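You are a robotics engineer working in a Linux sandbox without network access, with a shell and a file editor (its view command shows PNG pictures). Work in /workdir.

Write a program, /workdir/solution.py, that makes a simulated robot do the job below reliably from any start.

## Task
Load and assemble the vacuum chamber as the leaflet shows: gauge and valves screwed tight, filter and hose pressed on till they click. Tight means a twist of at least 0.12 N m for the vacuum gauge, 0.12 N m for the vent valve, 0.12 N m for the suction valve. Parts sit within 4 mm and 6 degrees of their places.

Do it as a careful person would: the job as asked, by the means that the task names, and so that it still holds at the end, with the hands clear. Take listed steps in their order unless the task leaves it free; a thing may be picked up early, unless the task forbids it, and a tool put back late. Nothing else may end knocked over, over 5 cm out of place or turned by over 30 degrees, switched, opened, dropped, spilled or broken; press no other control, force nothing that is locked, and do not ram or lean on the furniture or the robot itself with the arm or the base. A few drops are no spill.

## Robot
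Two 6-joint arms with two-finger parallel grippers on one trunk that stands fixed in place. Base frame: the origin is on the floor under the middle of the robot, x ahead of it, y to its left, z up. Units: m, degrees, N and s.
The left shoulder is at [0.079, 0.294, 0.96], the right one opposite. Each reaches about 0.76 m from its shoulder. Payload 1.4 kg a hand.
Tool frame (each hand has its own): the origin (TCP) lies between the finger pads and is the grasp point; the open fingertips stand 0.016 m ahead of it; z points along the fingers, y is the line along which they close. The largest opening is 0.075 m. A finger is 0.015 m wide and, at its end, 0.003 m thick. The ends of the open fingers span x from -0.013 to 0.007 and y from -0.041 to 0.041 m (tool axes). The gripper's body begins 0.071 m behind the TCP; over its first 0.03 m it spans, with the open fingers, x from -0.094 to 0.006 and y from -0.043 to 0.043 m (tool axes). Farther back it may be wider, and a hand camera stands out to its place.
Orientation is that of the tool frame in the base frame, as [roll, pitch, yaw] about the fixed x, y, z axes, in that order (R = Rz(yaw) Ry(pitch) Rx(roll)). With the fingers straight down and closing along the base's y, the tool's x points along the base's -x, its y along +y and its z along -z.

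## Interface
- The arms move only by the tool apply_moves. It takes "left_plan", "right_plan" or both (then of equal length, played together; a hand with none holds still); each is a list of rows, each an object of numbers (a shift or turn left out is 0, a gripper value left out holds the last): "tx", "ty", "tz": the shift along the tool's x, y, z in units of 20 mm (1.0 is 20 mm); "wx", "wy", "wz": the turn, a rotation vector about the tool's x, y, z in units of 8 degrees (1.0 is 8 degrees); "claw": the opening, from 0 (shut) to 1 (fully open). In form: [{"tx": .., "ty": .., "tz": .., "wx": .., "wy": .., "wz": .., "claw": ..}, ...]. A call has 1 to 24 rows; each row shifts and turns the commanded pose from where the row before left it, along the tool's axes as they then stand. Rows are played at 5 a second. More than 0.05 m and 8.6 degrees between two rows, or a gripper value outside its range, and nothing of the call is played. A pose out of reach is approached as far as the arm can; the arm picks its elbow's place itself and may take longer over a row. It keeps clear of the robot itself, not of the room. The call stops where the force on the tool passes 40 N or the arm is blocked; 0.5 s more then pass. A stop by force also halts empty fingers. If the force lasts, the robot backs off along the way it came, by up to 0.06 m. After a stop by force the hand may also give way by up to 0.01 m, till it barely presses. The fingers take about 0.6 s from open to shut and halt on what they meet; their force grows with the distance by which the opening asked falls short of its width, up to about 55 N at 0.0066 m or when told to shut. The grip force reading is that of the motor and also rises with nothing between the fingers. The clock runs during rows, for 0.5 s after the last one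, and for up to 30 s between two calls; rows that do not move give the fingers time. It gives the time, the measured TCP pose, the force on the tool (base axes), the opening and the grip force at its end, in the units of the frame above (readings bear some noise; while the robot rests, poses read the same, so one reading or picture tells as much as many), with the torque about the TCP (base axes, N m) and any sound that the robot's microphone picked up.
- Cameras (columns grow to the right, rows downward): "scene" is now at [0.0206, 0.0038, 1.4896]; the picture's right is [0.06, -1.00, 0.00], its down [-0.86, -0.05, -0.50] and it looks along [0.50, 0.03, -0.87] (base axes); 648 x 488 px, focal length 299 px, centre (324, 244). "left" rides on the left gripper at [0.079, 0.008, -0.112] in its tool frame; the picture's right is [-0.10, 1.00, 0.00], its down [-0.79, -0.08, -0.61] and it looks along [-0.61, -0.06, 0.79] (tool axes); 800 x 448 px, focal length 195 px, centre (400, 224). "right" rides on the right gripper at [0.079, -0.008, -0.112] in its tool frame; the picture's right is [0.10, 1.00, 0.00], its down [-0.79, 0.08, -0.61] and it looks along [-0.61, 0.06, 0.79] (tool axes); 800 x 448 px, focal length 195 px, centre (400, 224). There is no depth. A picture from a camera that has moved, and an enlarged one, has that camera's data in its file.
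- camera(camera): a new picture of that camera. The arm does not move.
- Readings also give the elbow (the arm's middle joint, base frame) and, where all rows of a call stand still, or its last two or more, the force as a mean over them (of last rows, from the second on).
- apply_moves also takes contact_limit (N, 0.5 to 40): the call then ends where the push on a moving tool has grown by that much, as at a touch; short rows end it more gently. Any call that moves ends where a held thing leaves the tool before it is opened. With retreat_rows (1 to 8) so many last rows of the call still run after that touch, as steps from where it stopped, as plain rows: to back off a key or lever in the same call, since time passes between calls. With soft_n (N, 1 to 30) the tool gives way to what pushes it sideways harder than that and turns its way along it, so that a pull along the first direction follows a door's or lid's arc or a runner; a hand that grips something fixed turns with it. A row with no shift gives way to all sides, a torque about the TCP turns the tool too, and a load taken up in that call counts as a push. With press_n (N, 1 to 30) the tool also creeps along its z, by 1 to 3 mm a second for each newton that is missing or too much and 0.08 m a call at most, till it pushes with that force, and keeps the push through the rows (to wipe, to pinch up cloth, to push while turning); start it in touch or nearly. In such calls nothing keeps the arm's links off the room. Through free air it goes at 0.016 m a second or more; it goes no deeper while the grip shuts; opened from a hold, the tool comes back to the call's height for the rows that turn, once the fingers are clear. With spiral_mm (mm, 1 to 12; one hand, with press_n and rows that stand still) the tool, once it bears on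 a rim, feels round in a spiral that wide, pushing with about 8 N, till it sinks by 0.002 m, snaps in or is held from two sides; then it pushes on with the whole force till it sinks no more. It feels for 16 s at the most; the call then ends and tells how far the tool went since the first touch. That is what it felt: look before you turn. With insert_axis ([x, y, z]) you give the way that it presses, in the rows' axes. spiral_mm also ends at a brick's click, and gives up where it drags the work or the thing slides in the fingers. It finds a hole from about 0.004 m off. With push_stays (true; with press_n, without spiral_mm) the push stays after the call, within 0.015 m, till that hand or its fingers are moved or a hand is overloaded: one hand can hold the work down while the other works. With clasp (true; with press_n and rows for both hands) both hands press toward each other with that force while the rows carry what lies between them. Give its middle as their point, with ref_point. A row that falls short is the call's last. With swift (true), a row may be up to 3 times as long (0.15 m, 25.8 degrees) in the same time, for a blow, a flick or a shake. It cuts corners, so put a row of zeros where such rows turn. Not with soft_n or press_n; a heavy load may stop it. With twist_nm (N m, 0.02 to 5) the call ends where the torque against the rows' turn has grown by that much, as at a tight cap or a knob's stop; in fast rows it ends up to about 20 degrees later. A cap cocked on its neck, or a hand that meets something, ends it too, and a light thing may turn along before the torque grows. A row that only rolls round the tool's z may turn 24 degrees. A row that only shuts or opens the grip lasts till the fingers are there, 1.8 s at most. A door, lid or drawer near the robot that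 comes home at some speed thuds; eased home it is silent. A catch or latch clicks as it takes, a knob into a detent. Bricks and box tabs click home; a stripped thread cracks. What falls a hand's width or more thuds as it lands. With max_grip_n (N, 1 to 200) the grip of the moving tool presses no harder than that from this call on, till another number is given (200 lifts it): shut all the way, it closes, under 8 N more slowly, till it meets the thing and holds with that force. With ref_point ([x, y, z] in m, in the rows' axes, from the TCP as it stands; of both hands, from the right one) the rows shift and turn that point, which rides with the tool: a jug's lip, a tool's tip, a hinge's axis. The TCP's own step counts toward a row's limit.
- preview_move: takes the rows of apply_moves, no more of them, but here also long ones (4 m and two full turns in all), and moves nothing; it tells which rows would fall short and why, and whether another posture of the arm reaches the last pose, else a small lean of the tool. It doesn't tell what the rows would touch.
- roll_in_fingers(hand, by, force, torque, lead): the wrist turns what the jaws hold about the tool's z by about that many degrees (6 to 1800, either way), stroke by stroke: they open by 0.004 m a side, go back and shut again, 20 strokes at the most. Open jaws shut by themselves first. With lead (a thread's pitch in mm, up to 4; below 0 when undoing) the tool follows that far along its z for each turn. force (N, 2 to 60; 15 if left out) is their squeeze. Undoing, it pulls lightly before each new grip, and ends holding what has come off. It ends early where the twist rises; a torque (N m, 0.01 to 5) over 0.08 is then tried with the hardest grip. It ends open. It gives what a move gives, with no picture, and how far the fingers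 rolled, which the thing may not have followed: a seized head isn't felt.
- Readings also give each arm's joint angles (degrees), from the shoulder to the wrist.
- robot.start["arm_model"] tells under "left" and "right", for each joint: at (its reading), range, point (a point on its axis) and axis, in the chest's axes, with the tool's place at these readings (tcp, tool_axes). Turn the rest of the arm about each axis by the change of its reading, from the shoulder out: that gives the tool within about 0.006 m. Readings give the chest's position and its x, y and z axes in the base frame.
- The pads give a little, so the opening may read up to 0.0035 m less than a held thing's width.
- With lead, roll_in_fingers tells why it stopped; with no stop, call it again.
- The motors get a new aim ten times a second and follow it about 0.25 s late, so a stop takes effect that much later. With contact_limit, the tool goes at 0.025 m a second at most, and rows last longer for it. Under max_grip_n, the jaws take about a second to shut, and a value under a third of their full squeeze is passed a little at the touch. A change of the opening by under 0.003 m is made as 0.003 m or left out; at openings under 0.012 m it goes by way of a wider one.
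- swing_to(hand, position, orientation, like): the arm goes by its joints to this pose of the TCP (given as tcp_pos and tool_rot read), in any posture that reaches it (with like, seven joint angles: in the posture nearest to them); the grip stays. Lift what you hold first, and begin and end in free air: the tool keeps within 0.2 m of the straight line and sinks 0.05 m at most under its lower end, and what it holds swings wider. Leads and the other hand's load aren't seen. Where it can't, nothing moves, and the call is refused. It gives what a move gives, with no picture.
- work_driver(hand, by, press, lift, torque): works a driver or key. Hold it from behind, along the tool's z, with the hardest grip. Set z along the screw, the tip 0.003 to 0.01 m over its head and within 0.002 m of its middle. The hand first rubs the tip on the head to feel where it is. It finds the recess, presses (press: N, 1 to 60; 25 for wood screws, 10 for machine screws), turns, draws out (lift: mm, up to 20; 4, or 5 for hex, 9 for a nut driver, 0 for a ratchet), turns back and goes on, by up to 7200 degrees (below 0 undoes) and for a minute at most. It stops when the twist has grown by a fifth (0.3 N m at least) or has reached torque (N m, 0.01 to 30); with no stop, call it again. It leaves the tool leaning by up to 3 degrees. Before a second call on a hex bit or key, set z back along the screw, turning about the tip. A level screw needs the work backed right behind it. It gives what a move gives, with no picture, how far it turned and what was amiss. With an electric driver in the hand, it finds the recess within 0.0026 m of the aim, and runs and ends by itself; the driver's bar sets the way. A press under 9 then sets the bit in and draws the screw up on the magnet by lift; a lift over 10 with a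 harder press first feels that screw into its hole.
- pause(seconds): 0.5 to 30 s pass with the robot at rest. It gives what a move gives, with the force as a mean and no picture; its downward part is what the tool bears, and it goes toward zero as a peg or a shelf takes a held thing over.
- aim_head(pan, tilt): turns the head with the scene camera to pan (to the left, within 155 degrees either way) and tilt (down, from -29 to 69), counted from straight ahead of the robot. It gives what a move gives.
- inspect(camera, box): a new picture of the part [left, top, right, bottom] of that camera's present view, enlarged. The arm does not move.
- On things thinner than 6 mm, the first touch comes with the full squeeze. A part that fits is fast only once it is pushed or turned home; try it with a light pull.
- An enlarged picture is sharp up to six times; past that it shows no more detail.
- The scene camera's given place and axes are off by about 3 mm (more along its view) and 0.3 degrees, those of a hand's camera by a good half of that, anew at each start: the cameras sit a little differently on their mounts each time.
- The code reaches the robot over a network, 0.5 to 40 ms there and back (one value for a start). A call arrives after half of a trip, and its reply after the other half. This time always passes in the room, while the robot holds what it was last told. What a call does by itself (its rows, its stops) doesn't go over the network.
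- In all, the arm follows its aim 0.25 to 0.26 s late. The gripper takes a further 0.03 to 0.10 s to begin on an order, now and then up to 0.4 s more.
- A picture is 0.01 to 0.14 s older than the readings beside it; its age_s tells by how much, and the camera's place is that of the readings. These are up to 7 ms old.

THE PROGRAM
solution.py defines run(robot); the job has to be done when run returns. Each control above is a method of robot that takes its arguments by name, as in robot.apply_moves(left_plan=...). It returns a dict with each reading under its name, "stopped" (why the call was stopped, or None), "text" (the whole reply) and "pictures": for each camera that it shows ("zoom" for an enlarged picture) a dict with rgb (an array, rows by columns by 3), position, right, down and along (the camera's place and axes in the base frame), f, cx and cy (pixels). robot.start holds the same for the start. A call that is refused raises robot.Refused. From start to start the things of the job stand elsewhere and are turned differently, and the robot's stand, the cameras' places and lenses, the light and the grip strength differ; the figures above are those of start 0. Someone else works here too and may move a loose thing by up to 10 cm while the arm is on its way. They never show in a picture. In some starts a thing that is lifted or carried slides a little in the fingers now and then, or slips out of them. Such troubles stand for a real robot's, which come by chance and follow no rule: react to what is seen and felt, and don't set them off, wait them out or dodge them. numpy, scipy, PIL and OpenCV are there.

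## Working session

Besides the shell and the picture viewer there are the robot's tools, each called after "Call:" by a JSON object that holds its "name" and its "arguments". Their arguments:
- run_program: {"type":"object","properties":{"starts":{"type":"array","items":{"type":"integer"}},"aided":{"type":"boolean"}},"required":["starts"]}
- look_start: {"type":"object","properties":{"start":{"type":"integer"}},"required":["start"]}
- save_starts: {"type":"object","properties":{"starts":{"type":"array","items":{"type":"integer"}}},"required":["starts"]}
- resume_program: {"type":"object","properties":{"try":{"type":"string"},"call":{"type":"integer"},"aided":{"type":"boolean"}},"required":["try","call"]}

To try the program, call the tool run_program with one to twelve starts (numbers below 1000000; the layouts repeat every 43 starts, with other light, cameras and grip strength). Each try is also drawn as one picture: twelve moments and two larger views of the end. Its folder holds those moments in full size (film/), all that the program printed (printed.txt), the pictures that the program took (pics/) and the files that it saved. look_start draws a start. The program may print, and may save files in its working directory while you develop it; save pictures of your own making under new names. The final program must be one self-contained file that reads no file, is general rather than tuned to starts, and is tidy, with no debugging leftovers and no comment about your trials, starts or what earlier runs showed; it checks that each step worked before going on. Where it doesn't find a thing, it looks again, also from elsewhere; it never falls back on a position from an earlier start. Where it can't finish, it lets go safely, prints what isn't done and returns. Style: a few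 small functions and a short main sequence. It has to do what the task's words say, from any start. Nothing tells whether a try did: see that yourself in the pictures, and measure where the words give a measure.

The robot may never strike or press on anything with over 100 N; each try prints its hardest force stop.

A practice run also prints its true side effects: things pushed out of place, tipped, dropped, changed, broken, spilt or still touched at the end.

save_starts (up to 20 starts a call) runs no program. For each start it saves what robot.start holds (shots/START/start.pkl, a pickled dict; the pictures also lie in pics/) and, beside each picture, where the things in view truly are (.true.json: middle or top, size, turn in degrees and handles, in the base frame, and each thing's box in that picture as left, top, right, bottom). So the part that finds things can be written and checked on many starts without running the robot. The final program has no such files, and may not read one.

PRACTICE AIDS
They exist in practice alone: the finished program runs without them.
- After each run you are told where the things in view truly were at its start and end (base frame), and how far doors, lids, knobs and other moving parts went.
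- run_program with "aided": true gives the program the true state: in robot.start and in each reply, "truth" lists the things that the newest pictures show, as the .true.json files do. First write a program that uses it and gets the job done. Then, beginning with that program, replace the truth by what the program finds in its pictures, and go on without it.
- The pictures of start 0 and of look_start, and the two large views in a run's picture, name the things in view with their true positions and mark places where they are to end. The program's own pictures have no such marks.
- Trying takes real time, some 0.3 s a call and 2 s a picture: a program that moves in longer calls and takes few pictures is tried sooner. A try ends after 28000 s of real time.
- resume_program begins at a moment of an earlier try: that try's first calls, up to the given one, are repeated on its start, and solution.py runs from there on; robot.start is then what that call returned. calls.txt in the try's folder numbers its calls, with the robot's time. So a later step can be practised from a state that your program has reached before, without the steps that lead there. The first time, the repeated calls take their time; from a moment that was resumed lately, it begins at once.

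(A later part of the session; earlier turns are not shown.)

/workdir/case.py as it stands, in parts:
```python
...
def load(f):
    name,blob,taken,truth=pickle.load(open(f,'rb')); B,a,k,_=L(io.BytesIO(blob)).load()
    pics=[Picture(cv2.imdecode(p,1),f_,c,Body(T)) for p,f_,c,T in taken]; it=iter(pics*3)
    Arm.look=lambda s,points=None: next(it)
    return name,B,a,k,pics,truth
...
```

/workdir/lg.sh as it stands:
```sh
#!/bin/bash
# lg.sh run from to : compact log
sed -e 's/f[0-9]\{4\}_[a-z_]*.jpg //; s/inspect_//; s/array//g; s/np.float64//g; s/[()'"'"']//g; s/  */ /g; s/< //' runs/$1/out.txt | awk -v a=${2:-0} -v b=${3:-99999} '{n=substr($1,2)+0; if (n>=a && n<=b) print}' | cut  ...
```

Call:
{"name": "run_program", "arguments": {"starts": [4,8,13,14,17,19,20,21,22,23,24,25], "aided": true}}

```text
start 4: the program did not end by itself; ended at 7 s after 12 calls; force stops 0; side effects: none; picture: runs/032_start4/film.png
truly, at the start (base frame, m): chamber pot middle [0.382, 0.069, 0.782], turned -90.0 degrees; cup carrier middle [0.328, 0.263, 0.774], turned -79.0 degrees; silicone cup middle [0.277, 0.427, 0.769], turned -133.0 degrees; silicone cup middle [0.254, 0.037, 0.769], turned 107.0 degrees; rim gasket middle [0.524, 0.311, 0.747], turned -89.0 degrees; chamber lid middle [0.362, -0.164, 0.76], turned -93.0 degrees; vacuum gauge middle [0.56, -0.333, 0.764], turned 44.0 degrees; vent valve middle [0.586, -0.044, 0.75], turned -18.0 degrees; suction valve middle [0.598, -0.14, 0.75], turned 50.0 degrees; air filter middle [0.584, -0.205, 0.749], turned 95.0 degrees; hose coupler middle [0.405, 0.435, 0.763], turned -90.0 degrees; fittings holder middle [0.507, -0.174, 0.752], turned -88.0 degrees; vacuum hose middle [0.649, 0.395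, 0.754]
truly, at the end (base frame, m): chamber pot middle [0.382, 0.069, 0.782], turned -90.0 degrees; cup carrier middle [0.328, 0.263, 0.774], turned -79.0 degrees; silicone cup middle [0.277, 0.427, 0.769], turned -133.0 degrees; silicone cup middle [0.254, 0.037, 0.769], turned 107.0 degrees; rim gasket middle [0.524, 0.311, 0.747], turned -89.0 degrees; chamber lid middle [0.362, -0.164, 0.76], turned -93.0 degrees; vacuum gauge middle [0.56, -0.333, 0.764], turned 44.0 degrees; vent valve middle [0.586, -0.044, 0.75], turned -18.0 degrees; suction valve middle [0.598, -0.14, 0.75], turned 50.0 degrees; air filter middle [0.584, -0.205, 0.749], turned 95.0 degrees; hose coupler middle [0.405, 0.435, 0.763], turned -90.0 degrees; glue bottle middle [-0.05, -0.87, 0.987], turned -80.0 degrees

start 8: the program did not end by itself; ended at 174 s after 45 calls; force stops 0; side effects: none; picture: runs/032_start8/film.png
truly, at the start (base frame, m): chamber pot middle [0.475, 0.015, 0.782], turned -90.0 degrees; cup carrier middle [0.329, 0.262, 0.774], turned 103.0 degrees; silicone cup middle [0.607, -0.035, 0.769], turned 55.0 degrees; silicone cup middle [0.593, 0.051, 0.769], turned -89.0 degrees; rim gasket middle [0.562, 0.269, 0.747], turned -78.0 degrees; chamber lid middle [0.361, -0.223, 0.76], turned -80.0 degrees; vacuum gauge middle [0.481, -0.373, 0.764], turned -124.0 degrees; vent valve middle [0.572, -0.39, 0.75], turned 168.0 degrees; suction valve middle [0.525, -0.102, 0.75], turned 125.0 degrees; air filter middle [0.634, -0.31, 0.749], turned 153.0 degrees; hose coupler middle [0.494, 0.493, 0.751], turned 103.0 degrees; fittings holder middle [0.589, -0.227, 0.752], turned -88.0 degrees
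truly, at the end (base frame, m): chamber pot middle [0.475, 0.015, 0.782], turned -90.0 degrees; cup carrier middle [0.353, 0.218, 0.774], turned 104.0 degrees; silicone cup middle [0.607, -0.035, 0.769], turned 55.0 degrees; silicone cup middle [0.593, 0.051, 0.769], turned -89.0 degrees; rim gasket middle [0.562, 0.269, 0.747], turned -78.0 degrees; chamber lid middle [0.361, -0.223, 0.76], turned -80.0 degrees; vacuum gauge middle [0.481, -0.373, 0.764], turned -124.0 degrees; vent valve middle [0.572, -0.39, 0.75], turned 168.0 degrees; suction valve middle [0.525, -0.102, 0.75], turned 125.0 degrees; air filter middle [0.634, -0.31, 0.749], turned 153.0 degrees; hose coupler middle [0.494, 0.493, 0.751], turned 103.0 degrees; glue bottle middle [0.0, -0.92, 0.987], turned -80.0 degrees
the carrier is not where it was

start 13: the program ran to its end; ended at 561 s after 203 calls; force stops 0; side effects: vc gauge is still touched; picture: runs/032_start13/film.png
truly, at the start (base frame, m): chamber pot middle [0.425, 0.015, 0.782], turned -90.0 degrees; cup carrier middle [0.297, 0.232, 0.774], turned 125.0 degrees; silicone cup middle [0.286, 0.081, 0.769], turned 51.0 degrees; silicone cup middle [0.285, -0.063, 0.769], turned 11.0 degrees; rim gasket middle [0.532, 0.229, 0.747], turned -95.0 degrees; chamber lid middle [0.355, -0.242, 0.76], turned -32.0 degrees; vacuum gauge middle [0.577, -0.139, 0.764], turned -117.0 degrees; vent valve middle [0.481, -0.4, 0.75], turned -87.0 degrees; suction valve middle [0.564, -0.27, 0.757], turned 28.0 degrees; air filter middle [0.581, -0.382, 0.749], turned -75.0 degrees; hose coupler middle [0.292, 0.414, 0.751], turned 98.0 degrees; vacuum hose middle [0.543, 0.345, 0.753]; fittings holder middle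 [0.52, -0.225, 0.752], turned -90.0 degrees
truly, at the end (base frame, m): chamber pot middle [0.425, 0.015, 0.782], turned -90.0 degrees; cup carrier middle [0.425, 0.015, 0.78], turned 91.0 degrees; silicone cup middle [0.425, -0.027, 0.779], turned 77.0 degrees; silicone cup middle [0.423, 0.058, 0.779], turned 37.0 degrees; rim gasket middle [0.426, 0.015, 0.821], turned 176.0 degrees; chamber lid middle [0.426, 0.016, 0.842], turned -90.0 degrees; vacuum gauge middle [0.544, -0.05, 0.947], turned -129.0 degrees; suction valve middle [0.564, -0.27, 0.757], turned 28.0 degrees; air filter middle [0.581, -0.382, 0.749], turned -75.0 degrees; hose coupler middle [0.292, 0.414, 0.751], turned 98.0 degrees; leaflet middle [0.735, -0.151, 0.873], turned -92.0 degrees; fittings holder middle [0.52, -0.225, 0.752], turned -90.0 degrees; vacuum pump middle [0.719, 0.172, 0.809], turned -103.0 degrees; vacuum hose middle [0.543, 0.345, 0.753]
the right arm was stopped: out of reach
a pose is out of the right arm's reach; not done: gauge, suction valve, vent valve, filter, coupler
~~^^^^^^^^^^^^^^^^^^^^^^^^^^^^^^^
  File "solution.py", line 1860, in line
    r=_line(self,goal,step,press,**o)
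  File "solution.py", line 744, in line
    return self.play(self.aims_along(between([self.tool, goal], step, 7), press), **options)
                     ~~~~~~~~~~~~~~~^^^^^^^^^^^^^^^^^^^^^^^^^^^^^^^^^^^^^^^^^^^^
  File "solution.py", line 738, in aims_along
    raise Trouble(f'a pose is out of the {self.hand} arm\'s reach')
<run_path>.Trouble: a pose is out of the right arm's reach

start 14: the program ran to its end; ended at 1889 s after 886 calls; force stops 3, the hardest at 46 N; side effects: vc vent is still touched; vc silencer is still touched; picture: runs/032_start14/film.png
truly, at the start (base frame, m): chamber pot middle [0.375, 0.115, 0.782], turned -90.0 degrees; cup carrier middle [0.28, 0.3, 0.774], turned 2.0 degrees; silicone cup middle [0.245, 0.094, 0.769], turned 50.0 degrees; silicone cup middle [0.227, 0.003, 0.769], turned -128.0 degrees; rim gasket middle [0.474, 0.361, 0.747], turned -83.0 degrees; chamber lid middle [0.26, -0.177, 0.76], turned -71.0 degrees; vacuum gauge middle [0.503, 0.084, 0.764], turned 143.0 degrees; vent valve middle [0.343, -0.03, 0.75], turned 97.0 degrees; suction valve middle [0.446, -0.181, 0.75], turned 109.0 degrees; air filter middle [0.509, -0.261, 0.749], turned -45.0 degrees; hose coupler middle [0.529, 0.189, 0.751], turned -135.0 degrees; vacuum hose middle [0.599, 0.379, 0.756]; fittings holder middle [0.51, -0.104, 0.752], turned -91.0 degrees
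truly, at the end (base frame, m): chamber pot middle [0.375, 0.115, 0.782], turned -90.0 degrees; cup carrier middle [0.377, 0.114, 0.78], turned -89.0 degrees; silicone cup middle [0.376, 0.155, 0.779], turned 31.0 degrees; silicone cup middle [0.377, 0.071, 0.779], turned -57.0 degrees; rim gasket middle [0.374, 0.114, 0.821], turned 78.0 degrees; chamber lid middle [0.357, 0.044, 0.859], turned 143.0 degrees; vacuum gauge middle [0.326, -0.006, 0.876], turned -79.0 degrees; vent valve middle [0.342, 0.087, 0.9], turned 72.0 degrees; suction valve middle [0.414, 0.03, 0.877], turned -60.0 degrees; air filter middle [0.344, 0.079, 0.932], turned 47.0 degrees; hose coupler middle [0.419, 0.023, 0.908], turned 177.0 degrees; vacuum hose middle [0.491, 0.184, 0.804]; fittings holder middle [0.51, -0.104, 0.752], turned -91.0 degrees; twine middle [0.1, -0.84, 0.935], turned -90.0 degrees; leaflet middle [0.697, 0.002, 0.873], turned -95.0 degrees; glue bottle middle [-0.1, -0.82, 0.987], turned -80.0 degrees
the left arm was stopped: stopped in row 8 (left hand): the force on the tool passed its limit at 40 N (the readings are from after the stop); the commanded pose is now the measured one
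the coupler does not click home
no hand can take the filter toward its place
no hand can take the coupler toward its place
the lid is not where it was
the coupler is not where it was
the lid is not where it was

start 17: the program did not end by itself; ended at 265 s after 78 calls; force stops 0; side effects: none; picture: runs/032_start17/film.png
truly, at the start (base frame, m): chamber pot middle [0.471, 0.045, 0.782], turned -86.0 degrees; cup carrier middle [0.391, 0.237, 0.774], turned -88.0 degrees; silicone cup middle [0.325, 0.076, 0.769], turned 97.0 degrees; silicone cup middle [0.299, -0.002, 0.769], turned 48.0 degrees; rim gasket middle [0.57, 0.24, 0.747], turned -90.0 degrees; chamber lid middle [0.339, -0.229, 0.76], turned -20.0 degrees; vacuum gauge middle [0.511, -0.123, 0.764], turned -179.0 degrees; vent valve middle [0.358, -0.079, 0.75], turned -5.0 degrees; suction valve middle [0.595, 0.032, 0.75], turned 161.0 degrees; air filter middle [0.545, -0.382, 0.749], turned -166.0 degrees; hose coupler middle [0.293, 0.356, 0.751], turned 121.0 degrees; vacuum hose middle [0.564, 0.304, 0.752]; fittings holder middle [0.57, -0.225, 0.752], turned -90.0 degrees; vacuum pump middle [0.729, 0.17, 0.809], turned -92.0 degrees
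truly, at the end (base frame, m): chamber pot middle [0.471, 0.045, 0.782], turned -86.0 degrees; cup carrier middle [0.391, 0.237, 0.774], turned -88.0 degrees; silicone cup middle [0.325, 0.076, 0.769], turned 97.0 degrees; silicone cup middle [0.299, -0.002, 0.769], turned 48.0 degrees; rim gasket middle [0.57, 0.24, 0.747], turned -90.0 degrees; chamber lid middle [0.339, -0.229, 0.76], turned -20.0 degrees; vacuum gauge middle [0.511, -0.123, 0.764], turned -179.0 degrees; vent valve middle [0.358, -0.079, 0.75], turned -5.0 degrees; air filter middle [0.545, -0.382, 0.749], turned -166.0 degrees; hose coupler middle [0.293, 0.356, 0.751], turned 121.0 degrees; twine middle [0.2, -0.94, 0.935], turned -90.0 degrees; glue bottle middle [0.0, -0.92, 0.987], turned -80.0 degrees
no hand can take the coupler toward its place
no hand can take the coupler toward its place
no hand can take the coupler toward its place

start 19: the program did not end by itself; ended at 8 s after 12 calls; force stops 0; side effects: none; picture: runs/032_start19/film.png
truly, at the start (base frame, m): chamber pot middle [0.425, 0.115, 0.782], turned -90.0 degrees; cup carrier middle [0.311, 0.314, 0.774], turned -154.0 degrees; silicone cup middle [0.296, 0.148, 0.769], turned -117.0 degrees; silicone cup middle [0.256, 0.063, 0.769], turned -165.0 degrees; rim gasket middle [0.534, 0.344, 0.747], turned -93.0 degrees; chamber lid middle [0.347, -0.179, 0.76], turned -12.0 degrees; vacuum gauge middle [0.559, 0.09, 0.764], turned 27.0 degrees; vent valve middle [0.47, -0.01, 0.752], turned -155.0 degrees; suction valve middle [0.598, -0.012, 0.75], turned 56.0 degrees; air filter middle [0.543, -0.295, 0.749], turned 145.0 degrees; hose coupler middle [0.55, 0.214, 0.751], turned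 -21.0 degrees; fittings holder middle [0.52, -0.125, 0.752], turned -90.0 degrees
truly, at the end (base frame, m): chamber pot middle [0.425, 0.115, 0.782], turned -90.0 degrees; cup carrier middle [0.311, 0.314, 0.774], turned -154.0 degrees; silicone cup middle [0.296, 0.148, 0.769], turned -117.0 degrees; silicone cup middle [0.256, 0.063, 0.769], turned -165.0 degrees; rim gasket middle [0.534, 0.344, 0.747], turned -93.0 degrees; chamber lid middle [0.347, -0.179, 0.76], turned -12.0 degrees; vacuum gauge middle [0.559, 0.09, 0.764], turned 27.0 degrees; vent valve middle [0.47, -0.01, 0.752], turned -155.0 degrees; suction valve middle [0.598, -0.012, 0.75], turned 56.0 degrees; air filter middle [0.543, -0.295, 0.749], turned 145.0 degrees; hose coupler middle [0.55, 0.214, 0.751], turned -21.0 degrees; glue bottle middle [-0.05, -0.82, 0.987], turned -80.0 degrees

start 20: the program ran to its end; ended at 1516 s after 671 calls; force stops 0; side effects: none; picture: runs/032_start20/film.png
truly, at the start (base frame, m): chamber pot middle [0.352, 0.013, 0.782], turned 87.0 degrees; cup carrier middle [0.281, 0.252, 0.774], turned -99.0 degrees; silicone cup middle [0.227, -0.147, 0.769], turned 62.0 degrees; silicone cup middle [0.361, -0.137, 0.769], turned -12.0 degrees; rim gasket middle [0.47, 0.24, 0.747], turned -90.0 degrees; chamber lid middle [0.293, -0.29, 0.76], turned -98.0 degrees; vacuum gauge middle [0.536, -0.314, 0.764], turned -9.0 degrees; vent valve middle [0.533, -0.139, 0.76], turned -66.0 degrees; suction valve middle [0.457, -0.386, 0.75], turned -134.0 degrees; air filter middle [0.424, -0.138, 0.749], turned 149.0 degrees; hose coupler middle [0.504, 0.112, 0.751], turned 138.0 degrees; fittings holder middle [0.47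, -0.225, 0.752], turned -90.0 degrees; vacuum hose middle [0.552, 0.014, 0.758]; leaflet middle [0.707, -0.13, 0.873], turned -98.0 degrees
truly, at the end (base frame, m): chamber pot middle [0.353, 0.013, 0.782], turned 87.0 degrees; cup carrier middle [0.353, 0.013, 0.78], turned 90.0 degrees; silicone cup middle [0.352, 0.055, 0.779], turned -48.0 degrees; silicone cup middle [0.352, -0.029, 0.779], turned 139.0 degrees; rim gasket middle [0.353, 0.014, 0.821], turned -51.0 degrees; chamber lid middle [0.353, 0.015, 0.842], turned -92.0 degrees; vacuum gauge middle [0.409, 0.014, 0.867], turned 49.0 degrees; vent valve middle [0.507, -0.135, 0.766], turned -142.0 degrees; suction valve middle [0.325, 0.065, 0.87], turned -136.0 degrees; air filter middle [0.424, -0.138, 0.749], turned 149.0 degrees; hose coupler middle [0.504, 0.112, 0.751], turned 137.0 degrees; fittings holder middle [0.47, -0.223, 0.752], turned -89.0 degrees; vacuum hose middle [0.549, 0.014, 0.758]; leaflet middle [0.707, -0.13, 0.873], turned -98.0 degrees; vacuum pump middle [0.703, 0.251, 0.809], turned -79.0 degrees
the suction valve did not come up
the vent valve has slid in the fingers
the right arm was stopped: stopped in row 5 (right hand): the held thing left the tool; the commanded pose is now the measured one
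the vent valve does not find its place on the lid
the vent valve is not where it was
the vent valve is not where it was
the vent valve is not where it was

start 21: the program ran to its end; ended at 1469 s after 628 calls; force stops 0; side effects: none; picture: runs/032_start21/film.png
truly, at the start (base frame, m): chamber pot middle [0.498, 0.028, 0.782], turned -101.0 degrees; cup carrier middle [0.386, 0.225, 0.774], turned -87.0 degrees; silicone cup middle [0.351, 0.059, 0.769], turned 55.0 degrees; silicone cup middle [0.333, -0.045, 0.769], turned -41.0 degrees; rim gasket middle [0.581, 0.233, 0.747], turned -87.0 degrees; chamber lid middle [0.4, -0.322, 0.76], turned -28.0 degrees; vacuum gauge middle [0.625, -0.212, 0.764], turned -122.0 degrees; vent valve middle [0.641, -0.132, 0.75], turned 145.0 degrees; suction valve middle [0.358, -0.165, 0.75], turned -121.0 degrees; air filter middle [0.564, -0.39, 0.749], turned -151.0 degrees; hose coupler middle [0.303, 0.354, 0.751], turned 89.0 degrees; fittings holder middle [0.57, -0.225, 0.752], turned -90.0 degrees; vacuum hose middle [0.559, 0.313, 0.752]
truly, at the end (base frame, m): chamber pot middle [0.498, 0.028, 0.782], turned -101.0 degrees; cup carrier middle [0.5, 0.028, 0.78], turned -99.0 degrees; silicone cup middle [0.494, -0.014, 0.779], turned -84.0 degrees; silicone cup middle [0.507, 0.069, 0.779], turned 179.0 degrees; rim gasket middle [0.499, 0.028, 0.821], turned -117.0 degrees; chamber lid middle [0.499, 0.028, 0.842], turned -100.0 degrees; vacuum gauge middle [0.554, 0.018, 0.871], turned -63.0 degrees; vent valve middle [0.463, -0.013, 0.87], turned 180.0 degrees; suction valve middle [0.481, 0.079, 0.87], turned 49.0 degrees; air filter middle [0.564, -0.39, 0.749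], turned -151.0 degrees; hose coupler middle [0.241, 0.374, 0.661], turned 95.0 degrees; fittings holder middle [0.57, -0.225, 0.752], turned -90.0 degrees; vacuum pump middle [0.762, 0.196, 0.809], turned -89.0 degrees; leaflet middle [0.811, -0.163, 0.873], turned -83.0 degrees; vacuum hose middle [0.501, 0.322, 0.752]; glue bottle middle [0.0, -0.92, 0.987], turned -80.0 degrees
a pose is out of the left arm's reach
no hand can take the coupler toward its place
no hand can take the coupler toward its place
no hand can take the coupler toward its place
no hand can take the coupler toward its place
a pose is out of the left arm's reach
the gauge does not stand on its stud

start 22: the program did not end by itself; ended at 41 s after 11 calls; force stops 0; side effects: none; picture: runs/032_start22/film.png
truly, at the start (base frame, m): chamber pot middle [0.455, 0.038, 0.782], turned -97.0 degrees; cup carrier middle [0.361, 0.264, 0.774], turned -83.0 degrees; silicone cup middle [0.386, -0.105, 0.769], turned -92.0 degrees; silicone cup middle [0.629, -0.034, 0.769], turned -164.0 degrees; rim gasket middle [0.586, 0.249, 0.747], turned -88.0 degrees; chamber lid middle [0.355, -0.301, 0.76], turned 133.0 degrees; vacuum gauge middle [0.635, 0.118, 0.764], turned -81.0 degrees; vent valve middle [0.533, -0.139, 0.75], turned 47.0 degrees; suction valve middle [0.647, -0.257, 0.752], turned -10.0 degrees; air filter middle [0.511, -0.334, 0.749], turned 78.0 degrees; hose coupler middle [0.36, 0.401, 0.751], turned -9.0 degrees; vacuum hose middle [0.555, 0.295, 0.767]; fittings holder middle [0.589, -0.236, 0.752], turned -86.0 degrees
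truly, at the end (base frame, m): chamber pot middle [0.455, 0.038, 0.782], turned -97.0 degrees; cup carrier middle [0.361, 0.264, 0.774], turned -83.0 degrees; silicone cup middle [0.386, -0.105, 0.769], turned -92.0 degrees; silicone cup middle [0.629, -0.034, 0.769], turned -164.0 degrees; rim gasket middle [0.586, 0.249, 0.747], turned -88.0 degrees; chamber lid middle [0.355, -0.301, 0.76], turned 133.0 degrees; vacuum gauge middle [0.635, 0.118, 0.764], turned -81.0 degrees; vent valve middle [0.533, -0.139, 0.75], turned 47.0 degrees; suction valve middle [0.647, -0.257, 0.752], turned -10.0 degrees; air filter middle [0.511, -0.334, 0.749], turned 78.0 degrees; hose coupler middle [0.36, 0.401, 0.751], turned -9.0 degrees; twine middle [0.2, -0.94, 0.935], turned -90.0 degrees; glue bottle middle [0.0, -0.92, 0.987], turned -80.0 degrees

start 23: the program ran to its end; ended at 1840 s after 665 calls; force stops 0; side effects: none; picture: runs/032_start23/film.png
truly, at the start (base frame, m): chamber pot middle [0.508, 0.028, 0.782], turned -91.0 degrees; cup carrier middle [0.328, 0.242, 0.774], turned -106.0 degrees; silicone cup middle [0.365, 0.063, 0.769], turned 28.0 degrees; silicone cup middle [0.375, -0.061, 0.769], turned 161.0 degrees; rim gasket middle [0.54, 0.234, 0.747], turned -85.0 degrees; chamber lid middle [0.383, -0.246, 0.76], turned 173.0 degrees; vacuum gauge middle [0.478, -0.116, 0.764], turned 33.0 degrees; vent valve middle [0.551, -0.404, 0.75], turned -7.0 degrees; suction valve middle [0.552, -0.307, 0.75], turned -178.0 degrees; air filter middle [0.469, -0.374, 0.749], turned -69.0 degrees; hose coupler middle [0.402, 0.381, 0.751], turned 154.0 degrees; fittings holder middle [0.607, -0.232, 0.752], turned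 -89.0 degrees
truly, at the end (base frame, m): chamber pot middle [0.508, 0.028, 0.782], turned -91.0 degrees; cup carrier middle [0.51, 0.027, 0.78], turned -90.0 degrees; silicone cup middle [0.511, 0.069, 0.779], turned 25.0 degrees; rim gasket middle [0.509, 0.028, 0.821], turned -107.0 degrees; chamber lid middle [0.508, 0.029, 0.842], turned -91.0 degrees; vacuum gauge middle [0.404, -0.169, 0.76], turned -161.0 degrees; vent valve middle [0.551, -0.404, 0.75], turned -7.0 degrees; suction valve middle [0.552, -0.307, 0.75], turned -178.0 degrees; air filter middle [0.469, -0.374, 0.749], turned -69.0 degrees; hose coupler middle [0.402, 0.381, 0.751], turned 154.0 degrees; fittings holder middle [0.607, -0.232, 0.752], turned -89.0 degrees; leaflet middle [0.804, -0.133, 0.873], turned -89.0 degrees; glue bottle middle [0.0, -0.92, 0.987], turned -80.0 degrees
the first cup is not where it was
the second cup comes no nearer to its place
the first cup comes no nearer to its place
the second cup comes no nearer to its place
the first cup comes no nearer to its place
the second cup comes no nearer to its place
the gauge is not where it was

start 24: the simulator could not run this start; take another

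start 25: the program ran to its end; ended at 1683 s after 787 calls; force stops 0; side effects: none; picture: runs/032_start25/film.png
truly, at the start (base frame, m): chamber pot middle [0.494, 0.091, 0.782], turned -89.0 degrees; cup carrier middle [0.382, 0.309, 0.774], turned -99.0 degrees; silicone cup middle [0.326, 0.087, 0.769], turned 100.0 degrees; silicone cup middle [0.328, -0.069, 0.769], turned 63.0 degrees; rim gasket middle [0.57, 0.29, 0.747], turned -90.0 degrees; chamber lid middle [0.409, -0.226, 0.76], turned 174.0 degrees; vacuum gauge middle [0.502, -0.076, 0.764], turned -137.0 degrees; vent valve middle [0.389, -0.057, 0.75], turned -126.0 degrees; suction valve middle [0.643, -0.237, 0.75], turned -47.0 degrees; air filter middle [0.615, 0.005, 0.749], turned 123.0 degrees; hose coupler middle [0.367, 0.59, 0.751], turned 127.0 degrees; vacuum hose middle [0.498, 0.533, 0.756]; fittings holder middle [0.564, -0.191, 0.752], turned -92.0 degrees
truly, at the end (base frame, m): chamber pot middle [0.494, 0.091, 0.782], turned -89.0 degrees; cup carrier middle [0.495, 0.091, 0.78], turned 91.0 degrees; silicone cup middle [0.497, 0.049, 0.779], turned -38.0 degrees; silicone cup middle [0.495, 0.133, 0.779], turned 33.0 degrees; rim gasket middle [0.496, 0.087, 0.828], turned -159.0 degrees; chamber lid middle [0.604, -0.143, 0.776], turned -136.0 degrees; vacuum gauge middle [0.647, -0.184, 0.792], turned 121.0 degrees; vent valve middle [0.558, -0.154, 0.815], turned 142.0 degrees; suction valve middle [0.625, -0.088, 0.798], turned -140.0 degrees; air filter middle [0.615, 0.005, 0.749], turned 123.0 degrees; hose coupler middle [0.633, -0.089, 0.829], turned 120.0 degrees; fittings holder middle [0.561, -0.179, 0.752], turned -91.0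 degrees; leaflet middle [0.782, -0.049, 0.873], turned -89.0 degrees; vacuum hose middle [0.505, 0.075, 0.773]
no hand can take the filter toward its place
the coupler is not where it was
no hand can take the filter toward its place
the coupler is not where it was
no hand can take the filter toward its place
the coupler is not where it was
a pose is out of the right arm's reach; not done: filter, coupler
```

```bash
cd /workdir; free -m; cat /sys/fs/cgroup/memory.max /sys/fs/cgroup/memory.events /sys/fs/cgroup/memory.peak 2>/dev/null; df -h . | tail -1; for n in 4 8 17 19 22; do echo == $n; ls runs/032_start$n | head -8 | tr '\n' ' '; tail -3 runs/032_start$n/printed.txt; tail -2 runs/032_start$n/calls.txt; tail -2 runs/032_start$n/out.txt | cut -c1-200; done
```

```text
               total        used        free      shared  buff/cache   available
Mem:            3984         356        2847          13        1012        3628
Swap:              0           0           0
/dev/vda        252G  8.2G   73G  11% /
== 4
calls.txt film film.png log.pkl pics printed.txt solution.py 11 7.4 s inspect
12 7.4 s inspect
== 8
calls.txt case_0032_inspect_part.pkl f0032_part_carrier.jpg film film.png log.pkl out.txt pics the carrier is not where it was
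44 173.5 s inspect
45 173.8 s inspect
[32 162s] < approach ? TypeError("'NoneType' object is not subscriptable")
[32 162s] > clear_hands
== 17
calls.txt case_0033_inspect_part.pkl case_0049_inspect_part.pkl case_0065_inspect_part.pkl f0033_part_coupler.jpg f0049_part_coupler.jpg f0065_part_coupler.jpg film no hand can take the coupler toward its place
no hand can take the coupler toward its place
no hand can take the coupler toward its place
77 264.7 s inspect
78 265.0 s inspect
[65 252s]  TROUBLE in lift_hose_off no hand can take the coupler toward its place
[65 252s] > clear_hands
== 19
calls.txt film film.png log.pkl pics printed.txt solution.py 11 7.6 s inspect
12 7.6 s inspect
== 22
calls.txt film film.png log.pkl pics printed.txt solution.py 10 41.4 s inspect
11 41.4 s inspecttail: cannot open 'runs/032_start4/out.txt' for reading: No such file or directory
tail: cannot open 'runs/032_start19/out.txt' for reading: No such file or directory
tail: cannot open 'runs/032_start22/out.txt' for reading: No such file or directory
```

```bash
cd /workdir && grep -n "STATE\|TROUBLE\|TEXT\|wind\|press\|DONE" runs/032_start14/out.txt | cut -d: -f2- | sed -e "s/[()'\"]//g; s/  */ /g" | cut -c1-190 | head -120
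```

```text
[30 83s] STATE 30 carrier
[58 146s] DONE carrier
[59 151s] STATE 59 first cup
[83 238s] DONE first cup
[84 246s] STATE 84 second cup
[111 339s] DONE second cup
[121 345s] STATE 121 gasket
[175 496s] DONE gasket
[177 504s] STATE 177 lid
[211 588s] DONE lid
[222 595s] STATE 222 gauge
[262 702s] < wind left at 0 +180, False, w 46.2, -0.3/0.00, None
[269 719s] < wind left at 180 +180, False, w 46.2, -0.3/0.03, None
[276 736s] < wind left at 359 +179, False, w 46.5, -0.5/0.06, None
[286 756s] < wind left at 539 +180, False, w 46.5, 0.2/0.04, None
[294 774s] < wind left at 719 +180, False, w 46.5, -0.2/0.02, None
[330 814s] < wind left at 899 +142, True, w 46.5, -0.9/0.14 -1.0/0.20 -1.3/0.18 -1.8/0.17 -1.5/0.24 -2.1/0.24 -2.2/0.37 -4.8/0.76, None
[336 818s] DONE gauge
[337 824s] STATE 337 suction valve
[393 959s] < wind left at 0 +180, False, w 21.6, -0.3/0.06, None
[401 976s] < wind left at 180 +180, False, w 20.7, -0.4/0.07, None
[409 995s] < wind left at 359 +180, False, w 20.4, -0.4/0.06, None
[418 1014s] < wind left at 539 +180, False, w 20.7, -0.0/0.05, None
[425 1031s] < wind left at 719 +179, False, w 20.4, -0.5/0.06, None
[460 1070s] < wind left at 898 +141, True, w 20.7, -1.0/0.08 -1.2/0.13 -1.4/0.16 -1.5/0.16 -1.7/0.22 -1.8/0.22 -1.7/0.28 -3.6/0.54, None
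[466 1074s] DONE suction valve
[467 1081s] STATE 467 vent valve
[531 1254s] < wind left at 0 +180, False, w 23.1, 0.0/0.05, None
[541 1275s] < wind left at 180 +180, False, w 23.1, -0.2/0.05, None
[550 1294s] < wind left at 360 +180, False, w 23.4, -0.1/0.02, None
[557 1311s] < wind left at 540 +180, False, w 23.1, -0.4/0.06, None
[567 1331s] < wind left at 719 +180, False, w 23.1, -0.4/0.08, None
[608 1376s] < wind left at 899 +176, True, w 20.7, -1.2/0.25 -1.1/0.14 -0.2/0.06 0.3/-0.04 1.0/-0.15 -1.2/0.25 -1.2/0.21 -2.8/0.46, None
[614 1381s] DONE vent valve
[616 1389s] STATE 616 filter
[665 1511s] press 2.0 off [-0.4 -0.9 0.6] deg 0.5 F [0.6, -3.6, 0.4] w 16.8 None
[666 1512s] press 6.0 off [-0.1 -0.4 -1.6] deg 0.2 F [-2.2, -1.8, 8.0] w 16.8 None
[667 1513s] TEXT heard: snap
[667 1513s] press 10.0 off [-1.9 0.1 -3.8] deg 0.8 F [-0.4, 1.0, 11.2] w 16.8 None
[668 1514s] press 14.0 off [-1.6 0.8 -4.9] deg 0.9 F [-1.7, 1.8, 17.1] w 16.8 None
[669 1515s] TEXT left hand out of reach, approached as far as the arm can: row 1 row 1: the arm would meet the robots body; short by 0.01 m and 2.0 degrees
[669 1515s] press 18.0 off [-3.1 0.1 -5.9] deg 1.1 F [-1.7, 2.0, 22.5] w 16.8 out of reach
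[673 1524s] TEXT stops so far: 1, the hardest at 40 N | stopped in row 8 left hand: the force on the tool passed its limit at 40 N the readings are from after the stop; the 
[673 1524s] TROUBLE in approach the left arm was stopped: stopped in row 8 left hand: the force on the tool passed its limit at 40 N the readings are from after the stop; the commanded pose 
[673 1524s] TROUBLE in take_hold the left arm was stopped: stopped in row 8 left hand: the force on the tool passed its limit at 40 N the readings are from after the stop; the commanded pose
[674 1525s] TEXT stops so far: 1, the hardest at 40 N
[675 1526s] TEXT stops so far: 1, the hardest at 40 N
[676 1528s] TEXT stops so far: 1, the hardest at 40 N
[677 1534s] TEXT stops so far: 1, the hardest at 40 N
[678 1539s] TEXT stops so far: 1, the hardest at 40 N
[687 1539s] STATE 687 coupler
[688 1555s] TEXT stops so far: 1, the hardest at 40 N
[690 1560s] TEXT stops so far: 1, the hardest at 40 N
[691 1564s] TEXT stops so far: 1, the hardest at 40 N
[693 1566s] TEXT stops so far: 1, the hardest at 40 N
[694 1568s] TEXT stops so far: 1, the hardest at 40 N
[695 1570s] TEXT stops so far: 1, the hardest at 40 N
[697 1576s] TEXT stops so far: 1, the hardest at 40 N
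[698 1577s] TEXT stops so far: 1, the hardest at 40 N
[701 1582s] TEXT stops so far: 1, the hardest at 40 N
[702 1586s] TEXT stops so far: 1, the hardest at 40 N
[703 1590s] TEXT stops so far: 1, the hardest at 40 N
[706 1594s] TEXT stops so far: 1, the hardest at 40 N
[707 1595s] TEXT stops so far: 1, the hardest at 40 N
[708 1596s] TEXT stops so far: 1, the hardest at 40 N
[711 1598s] TEXT stops so far: 1, the hardest at 40 N
[711 1598s] press 2.0 off [-0.9 -0.3 1.7] deg 0.5 F [-1.0, 3.4, 3.7] w 20.7 None
[712 1599s] TEXT stops so far: 1, the hardest at 40 N
[712 1599s] press 6.0 off [-1.3 -0. -0.4] deg 0.4 F [0.5, 0.7, 11.1] w 20.7 None
[713 1600s] TEXT stops so far: 1, the hardest at 40 N
[713 1600s] press 10.0 off [-1.7 0.4 -0.9] deg 0.5 F [2.3, -0.4, 12.3] w 20.7 None
[714 1601s] TEXT stops so far: 1, the hardest at 40 N
[714 1601s] press 14.0 off [-2.2 0.4 -1.9] deg 0.9 F [2.1, 2.2, 15.2] w 20.7 None
[715 1603s] TEXT stops so far: 1, the hardest at 40 N
[716 1604s] TEXT stops so far: 1, the hardest at 40 N
[717 1606s] TEXT stops so far: 1, the hardest at 40 N
[718 1612s] TEXT stops so far: 1, the hardest at 40 N
[720 1618s] TEXT stops so far: 1, the hardest at 40 N
[722 1627s] TEXT stops so far: 1, the hardest at 40 N
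[723 1629s] TEXT stops so far: 1, the hardest at 40 N
[725 1633s] TEXT stops so far: 1, the hardest at 40 N
[727 1640s] TEXT stops so far: 1, the hardest at 40 N
[728 1644s] TEXT stops so far: 1, the hardest at 40 N
[730 1648s] TEXT stops so far: 1, the hardest at 40 N
[731 1650s] TEXT stops so far: 1, the hardest at 40 N
[732 1650s] TEXT stops so far: 1, the hardest at 40 N
[735 1653s] TEXT stops so far: 1, the hardest at 40 N
[735 1653s] press 2 off [-1.1 -1.1 2.2] deg 0.8 F [-2.8, 1.8, 3.4] w 20.7 None
[736 1654s] TEXT stops so far: 1, the hardest at 40 N
[736 1654s] press 6 off [-1.5 -1.8 1.4] deg 0.8 F [-1.8, 1.2, 9.4] w 20.7 None
[737 1655s] TEXT stops so far: 1, the hardest at 40 N
[737 1655s] press 10 off [-1.4 -1.2 0.7] deg 0.7 F [-3.7, 1.9, 14.8] w 20.7 None
[738 1656s] TEXT heard: snap | stops so far: 1, the hardest at 40 N
[738 1656s] press 14 off [-3.4 -1.2 -1.9] deg 0.5 F [0.5, 0.1, 23.1] w 20.7 None
[739 1657s] TEXT stops so far: 1, the hardest at 40 N
[739 1657s] press 18 off [-4.1 0.2 -5.3] deg 1.1 F [-0.3, -0.1, 24.4] w 20.7 None
[740 1658s] TEXT stops so far: 1, the hardest at 40 N
[740 1658s] press 22 off [-4.7 0.2 -7.4] deg 0.9 F [1.3, -0.8, 26.6] w 20.7 None
[741 1659s] TEXT stops so far: 1, the hardest at 40 N
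[741 1659s] press 26 off [-4.7 1.5 -8.8] deg 1.0 F [0.6, -0.3, 30.1] w 20.7 None
[742 1661s] TEXT stops so far: 2, the hardest at 41 N | stopped in row 3 left hand: the force on the tool passed its limit at 41 N the readings are from after the stop; the 
[742 1661s] press 30 off [-1. -0.3 -2.2] deg 0.6 F [0.5, -0.9, 4.3] w 20.7 stopped in row 3 left hand: the force on the tool passed its limit at 41 N the readings are from after the stop; th
[743 1661s] TEXT stops so far: 2, the hardest at 41 N
[744 1663s] TEXT stops so far: 2, the hardest at 41 N
[745 1665s] TEXT stops so far: 2, the hardest at 41 N
[746 1668s] TEXT stops so far: 2, the hardest at 41 N
[748 1675s] TEXT stops so far: 2, the hardest at 41 N
[749 1679s] TEXT stops so far: 2, the hardest at 41 N
[751 1682s] TEXT stops so far: 2, the hardest at 41 N
[752 1684s] TEXT stops so far: 2, the hardest at 41 N
[753 1685s] TEXT stops so far: 2, the hardest at 41 N
[756 1687s] TEXT stops so far: 2, the hardest at 41 N
[756 1687s] press 2 off [-0.6 0.2 1. ] deg 0.3 F [1.8, -0.5, 8.3] w 20.7 None
[757 1688s] TEXT stops so far: 2, the hardest at 41 N
[757 1688s] press 6 off [-1.1 0.6 0.5] deg 0.1 F [-0.4, -1.3, 10.5] w 20.7 None
[758 1689s] TEXT stops so far: 2, the hardest at 41 N
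[758 1689s] press 10 off [-1. 0.2 0.1] deg 0.5 F [-2.2, 0.4, 15.1] w 20.7 None
[759 1690s] TEXT stops so far: 2, the hardest at 41 N
[759 1690s] press 14 off [-1.5 0.4 -0.3] deg 0.4 F [0.8, -1.8, 19.7] w 20.7 None
[760 1691s] TEXT stops so far: 2, the hardest at 41 N
```

```bash
cd /workdir && (dmesg 2>/dev/null | grep -i "kill\|oom" | tail -6 | cut -c1-200); sed -i 's/^sed -e /grep -v "TEXT stops so far: [0-9]*, the hardest at [0-9]* N$" runs\/$1\/out.txt | sed -e /; s/s\/< \/\/. runs\/$1\/out.txt/s\/< \/\/'"'"'/' lg.sh; cat lg.sh; ./lg.sh 032_start14 616 712; ./lg.sh 032_start14 742 790 | grep -v press
```

```text
#!/bin/bash
# lg.sh run from to : compact log
grep -v "TEXT stops so far: [0-9]*, the hardest at [0-9]* N$" runs/$1/out.txt | sed -e 's/f[0-9]\{4\}_[a-z_]*.jpg //; s/inspect_//; s/array//g; s/np.float64//g; s/[()'"'"']//g; s/  */ /g; s/< //' | awk -v a=${2:-0} -v b=${3:-99999} '{n=substr($1,2)+0; if (n>=a && n<=b) print}' | cut -c1-${W:-170}
[616 1389s] STATE 616 filter
[616 1389s] > stand_on filter lid
[616 1389s] > approach filter
[618 1398s] part right filter [0.79], [-0.1 -1.9 0.8] tilt 93/92
[618 1398s] approach filter right [ 502. -269. 762.] pitch -3 yaw 44 cost 2.7 open 42 hold [-11.8 -2. 7. ] -> right [ 304. -109. 764.] pitch -2 yaw 120
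[618 1398s] > pick
[622 1412s] part right filter [0.76], [ 0.2 -1.8 1.7] tilt 93/92
[626 1418s] load right [0.82], [-0.1 -1.5 4.2] tilt 95/92, w 16.8
[626 1418s] > lay_down right
[628 1425s] load right [0.77], [ 0.2 -3. 3.1] tilt 92/89, w 16.8
[634 1438s] > approach filter
[639 1456s] part left filter [0.83], [-2.8 -5.3 2.5] tilt 92/92
[639 1456s] approach filter left [291. -94. 759.] pitch 42 yaw -60 cost 2.4 open 42 hold [-7.8 -2.1 26.7] -> left [339. 60. 922.] pitch -50 yaw -155
[639 1456s] > pick
[642 1466s] part left filter [0.81], [-3.2 -6.7 2.9] tilt 92/92
[646 1472s] load left [0.58], [-2.8 -7.4 3.5] tilt 94/93, w 16.8
[646 1472s] > line_up left lid
[649 1481s] load left [0.64], [ 2.3 -1.8 0.9] tilt 0/2, w 16.8
[650 1481s] chamber left lid [0.66, 0.0, 0.6, 0.0, 0.0, 0.0], [ 1.7 -3. 23.4] tilt 0/0, yaw -90.2/-90.0, rel [ 49.9 -34.2 111.9]
[653 1490s] load left [0.64], [ 1.7 -2.5 0.1] tilt 2/1, w 16.8
[654 1490s] chamber left lid [0.66, 0.0, 0.51, 0.0, 0.0, 0.0], [ 1.2 -3.7 23.5] tilt 0/0, yaw -90.2/-90.0, rel [ 48.6 -27.3 90. ]
[658 1503s] load left [0.63], [ 2.4 -2.5 0.1] tilt 1/3, w 16.8
[659 1503s] chamber left lid [0.67, 0.0, 0.69, 0.0, 0.0, 0.0], [ 1.5 -3. 23.6] tilt 0/0, yaw -90.2/-90.0, rel [ 48.7 -28.1 89. ]
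[663 1509s] load left [0.69], [ 1.2 -2.6 0.5] tilt 3/4, w 16.8
[664 1509s] chamber left lid [0.66, 0.0, 0.56, 0.0, 0.0, 0.0], [ 1.4 -2.8 23. ] tilt 0/0, yaw -90.1/-90.0, rel [ 48.1 -28.4 64. ]
[664 1509s] > push_home left lid
[665 1511s] press 2.0 off [-0.4 -0.9 0.6] deg 0.5 F [0.6, -3.6, 0.4] w 16.8 None
[666 1512s] press 6.0 off [-0.1 -0.4 -1.6] deg 0.2 F [-2.2, -1.8, 8.0] w 16.8 None
[667 1513s] TEXT heard: snap
[667 1513s] press 10.0 off [-1.9 0.1 -3.8] deg 0.8 F [-0.4, 1.0, 11.2] w 16.8 None
[668 1514s] press 14.0 off [-1.6 0.8 -4.9] deg 0.9 F [-1.7, 1.8, 17.1] w 16.8 None
[669 1515s] TEXT left hand out of reach, approached as far as the arm can: row 1 row 1: the arm would meet the robots body; short by 0.01 m and 2.0 degrees
[669 1515s] press 18.0 off [-3.1 0.1 -5.9] deg 1.1 F [-1.7, 2.0, 22.5] w 16.8 out of reach
[672 1519s] > take_hold filter
[672 1519s] > approach filter
[673 1524s] TEXT stops so far: 1, the hardest at 40 N | stopped in row 8 left hand: the force on the tool passed its limit at 40 N the readings are from after the stop; t
[673 1524s] TROUBLE in approach the left arm was stopped: stopped in row 8 left hand: the force on the tool passed its limit at 40 N the readings are from after the stop;
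[673 1524s] approach ? TypeError"NoneType object is not subscriptable"
[673 1524s] TROUBLE in take_hold the left arm was stopped: stopped in row 8 left hand: the force on the tool passed its limit at 40 N the readings are from after the stop
[673 1524s] > clear_hands
[687 1539s] survey pump ? leaf 23 pot 1 hold 4 filt --- coup 8
[687 1539s] STATE 687 coupler
[687 1539s] > stand_on coupler lid
[687 1539s] > approach coupler
[689 1555s] part left coupler [0.7], [ 2.7 0.9 -1.2] tilt 90/90
[689 1555s] approach coupler left [531. 182. 758.] pitch 30 yaw -46 cost 2.3 open 46 hold [-0.4 -7.8 11. ] -> left [343. 155. 908.] pitch -60 yaw -133
[689 1555s] > pick
[692 1564s] part left coupler [0.72], [ 2.8 1.2 -0.7] tilt 90/90
[696 1570s] load left [0.76], [ 3.6 1.5 -0.4] tilt 89/89, w 20.7
[696 1570s] > line_up left lid
[699 1577s] load left [0.79], [ 6.4 -7.3 3. ] tilt 3/3, w 20.7
[700 1577s] chamber left lid [0.72, 0.0, 0.0, 0.0, 0.0, 0.0], [ 0.7 -4.2 23. ] tilt 0/0, yaw -91.0/-91.0, rel [-51.6 -30.7 97.2]
[704 1590s] load left [0.8], [ 5.9 -8.6 3.2] tilt 0/0, w 20.7
[705 1590s] chamber left lid [0.76, 0.0, 0.0, 0.0, 0.0, 0.0], [ 0.6 -4.1 23.3] tilt 0/0, yaw -91.3/-91.0, rel [-48.7 -28.5 90.8]
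[709 1596s] load left [0.81], [ 4.7 -9.3 4.2] tilt 2/2, w 20.7
[710 1596s] chamber left lid [0.58, 0.0, 0.0, 0.0, 0.0, 0.0], [-0.1 -4.3 24.6] tilt 0/0, yaw -91.2/-91.0, rel [-48.7 -28.4 64.5]
[710 1596s] > push_home left lid
[711 1598s] press 2.0 off [-0.9 -0.3 1.7] deg 0.5 F [-1.0, 3.4, 3.7] w 20.7 None
[712 1599s] press 6.0 off [-1.3 -0. -0.4] deg 0.4 F [0.5, 0.7, 11.1] w 20.7 None
[742 1661s] TEXT stops so far: 2, the hardest at 41 N | stopped in row 3 left hand: the force on the tool passed its limit at 41 N the readings are from after the stop; t
[745 1665s] > take_hold coupler
[745 1665s] > approach coupler
[747 1668s] part left coupler [0.74], [ 5.9 2.4 -1.7] tilt 0/0
[747 1668s] approach ? ValueErrormatmul: Input operand 0 does not have enough dim
[747 1668s] > pick
[750 1679s] part left coupler [0.74], [ 5.7 1.1 -1.3] tilt 0/0
[754 1685s] load left [0.75], [ 5.1 0.7 -0.3] tilt 0/0, w 20.7
[755 1685s] chamber left lid [0.64, 0.0, 0.25, 0.0, 0.0, 0.21], [-0.8 -3. 20.4] tilt 0/0, yaw -92.0/-91.0, rel [-47.7 -29.1 63.3]
[755 1685s] > push_home left lid
[764 1696s] TEXT stops so far: 3, the hardest at 46 N | stopped in row 2 left hand: the force on the tool passed its limit at 46 N the readings are from after the stop; t
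[767 1700s] > take_hold coupler
[767 1700s] > approach coupler
[769 1703s] part left coupler [0.75], [ 5.7 2. -1.7] tilt 0/0
[769 1703s] approach ? ValueErrormatmul: Input operand 0 does not have enough dim
[769 1703s] > pick
[772 1713s] part left coupler [0.73], [ 5.9 1. -1.6] tilt 0/0
[776 1720s] load left [0.76], [ 5.6 0.6 -0.4] tilt 0/0, w 20.7
[777 1720s] chamber left lid [0.64, 0.0, 0.25, 0.0, 0.0, 0.18], [-0.2 -2.9 20.4] tilt 0/0, yaw -92.3/-91.0, rel [-47.4 -29.4 63.2]
[777 1720s] > clear_hands
[777 1720s] > put_back left
[780 1726s] TEXT stops so far: 3, the hardest at 46 N | stopped in row 4 left hand: the force on the tool changed by as much as was asked; the commanded pose now lies on 
```

```bash
cd /workdir && for n in 13 14 20 21 23 25; do echo == $n; grep "cpu" runs/032_start$n/out.txt; python - <<E
import sys; sys.path.insert(0,'src'); import dev
L=dev.load('runs/032_start$n'); t=[e['real'] for e in L]; print('real',round(t[-1]-t[0]),'calls',len(L),'pics',L[-1]['npic'])
E
done; ./lg.sh 032_start13 150
```

```text
== 13
[202 561s] cpu 218
real 2067 calls 204 pics 94
== 14
[885 1887s] cpu 433
real 4494 calls 887 pics 298
== 20
[670 1514s] cpu 423
real 3712 calls 672 pics 246
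== 21
[627 1466s] cpu 424
real 3641 calls 629 pics 214
== 23
[664 1839s] cpu 672
real 4103 calls 666 pics 234
== 25
[786 1682s] cpu 343
real 4141 calls 788 pics 245
[151 437s] part right lid [0.64], [-3. -1.5 1. ] tilt 0/0
[151 437s] approach lid right [ 350. -245. 773.] pitch 20 yaw 43 cost 1.1 open 49 hold [-0.6 -2.3 35.6] -> right [421. 11. 860.] pitch 20 yaw -14
[151 437s] > pick
[155 451s] part right lid [0.64], [-2.5 -2.8 1.1] tilt 1/0
[159 457s] load right [0.57], [-1.5 -1.6 1.1] tilt 2/2, w 23.9
[159 457s] > line_up right gasket
[161 462s] load right [0.6], [-3.3 1.6 5.6] tilt 2/3, w 23.9
[162 462s] chamber right gasket [0.67, 0.51, 0.0, 0.45, 0.0], [-1.9 1.7 4.5] tilt 0/0, yaw -89.1/176.0, rel [21. 38.5 40.1]
[169 487s] load right [0.59], [-3.6 1.1 5.3] tilt 1/0, w 23.9
[170 487s] chamber right gasket [0.8, 0.0, 0.0, 0.0, 0.03], [-3.4 1.1 3.1] tilt 0/0, yaw -89.1/176.0, rel [-1.1 3.1 21.2]
[173 495s] load right [0.61], [-3.1 1.3 5.5] tilt 0/1, w 23.9
[174 495s] chamber right gasket [0.77, 0.0, 0.0, 0.0, 0.02], [-3.3 1.2 3.2] tilt 0/0, yaw -89.1/176.0, rel [-0.1 0.2 20.3]
[177 501s] TEXT right hand out of reach, approached as far as the arm can: row 1 row 1: the arm cant take that pose from this posture; short by 0.0 m and 3.0 degrees
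[179 502s] chamber right gasket [0.0, 0.0, 0.0, 0.0, 0.0], [-1.8 0.4 2. ] tilt 0/0, yaw -89.1/176.0, None
[180 502s] sits right lid gasket True, [0.62], [-1.5 -0. 5.5] tilt 0/0, [-0.5, 0.3, 0. ]
[180 502s] DONE lid
[191 510s] survey pump ? leaf 13 pot 1 hold 3 gaug 3 suct 3 vent 3 filt 3 coup 12
[191 510s] STATE 191 gauge
[191 510s] > stand_on gauge lid
[191 510s] > approach gauge
[193 539s] part right gauge [0.78], [-3.3 2.1 -0.4] tilt 0/0
[193 539s] approach gauge right [ 574. -137. 778.] pitch 30 yaw 18 cost 0.5 open 72 hold [ 0. 0. 38.] -> right [480. 16. 888.] pitch 30 yaw -5
[193 539s] > pick
[197 552s] part right gauge [0.75], [-2.9 1.6 -0.5] tilt 0/0
[201 558s] load right [0.52], [-3.1 0.3 -0.2] tilt 1/1, w 46.7
[201 558s] > line_up right lid
[202 561s] TEXT right hand out of reach, approached as far as the arm can: row 8 row 8: the arm cant take that pose from this posture; short by 0.03 m and 4.0 degrees
[202 561s] TROUBLE in line_up the right arm was stopped: out of reach
[202 561s] TROUBLE in stand_on the right arm was stopped: out of reach
[202 561s] > clear_hands
[202 561s] > put_back right
[202 561s] TROUBLE in put_back a pose is out of the right arms reach
[202 561s] TROUBLE in clear_hands a pose is out of the right arms reach
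[202 561s] > clear_hands
[202 561s] > put_back right
[202 561s] TROUBLE in put_back a pose is out of the right arms reach
[202 561s] TROUBLE in clear_hands a pose is out of the right arms reach
[202 561s] Traceback most recent call last:
[202 561s] cpu 218
[203 561s] END chamber pot [0. 0. 0.] -90.0 0
[203 561s] END cup carrier [ 0. 0. -2.] 91.0 0
[203 561s] END silicone cup [ 0. -42. -3.] 77.0 0
[203 561s] END silicone cup [-2. 43. -3.] 37.0 0
[203 561s] END rim gasket [ 1. 0. 39.] 176.0 0
[203 561s] END chamber lid [ 1. 1. 60.] -90.0 0
[203 561s] END vacuum gauge [119. -65. 165.] -129.0 2
[203 561s] END vent valve [ 56. -415. -32.] -87.0 91
[203 561s] END suction valve [ 139. -285. -25.] 28.0 120
[203 561s] END air filter [ 156. -397. -33.] -75.0 92
[203 561s] END hose coupler [-133. 399. -31.] 98.0 90
[203 561s] END fittings holder [ 95. -240. -30.] -90.0 0
```

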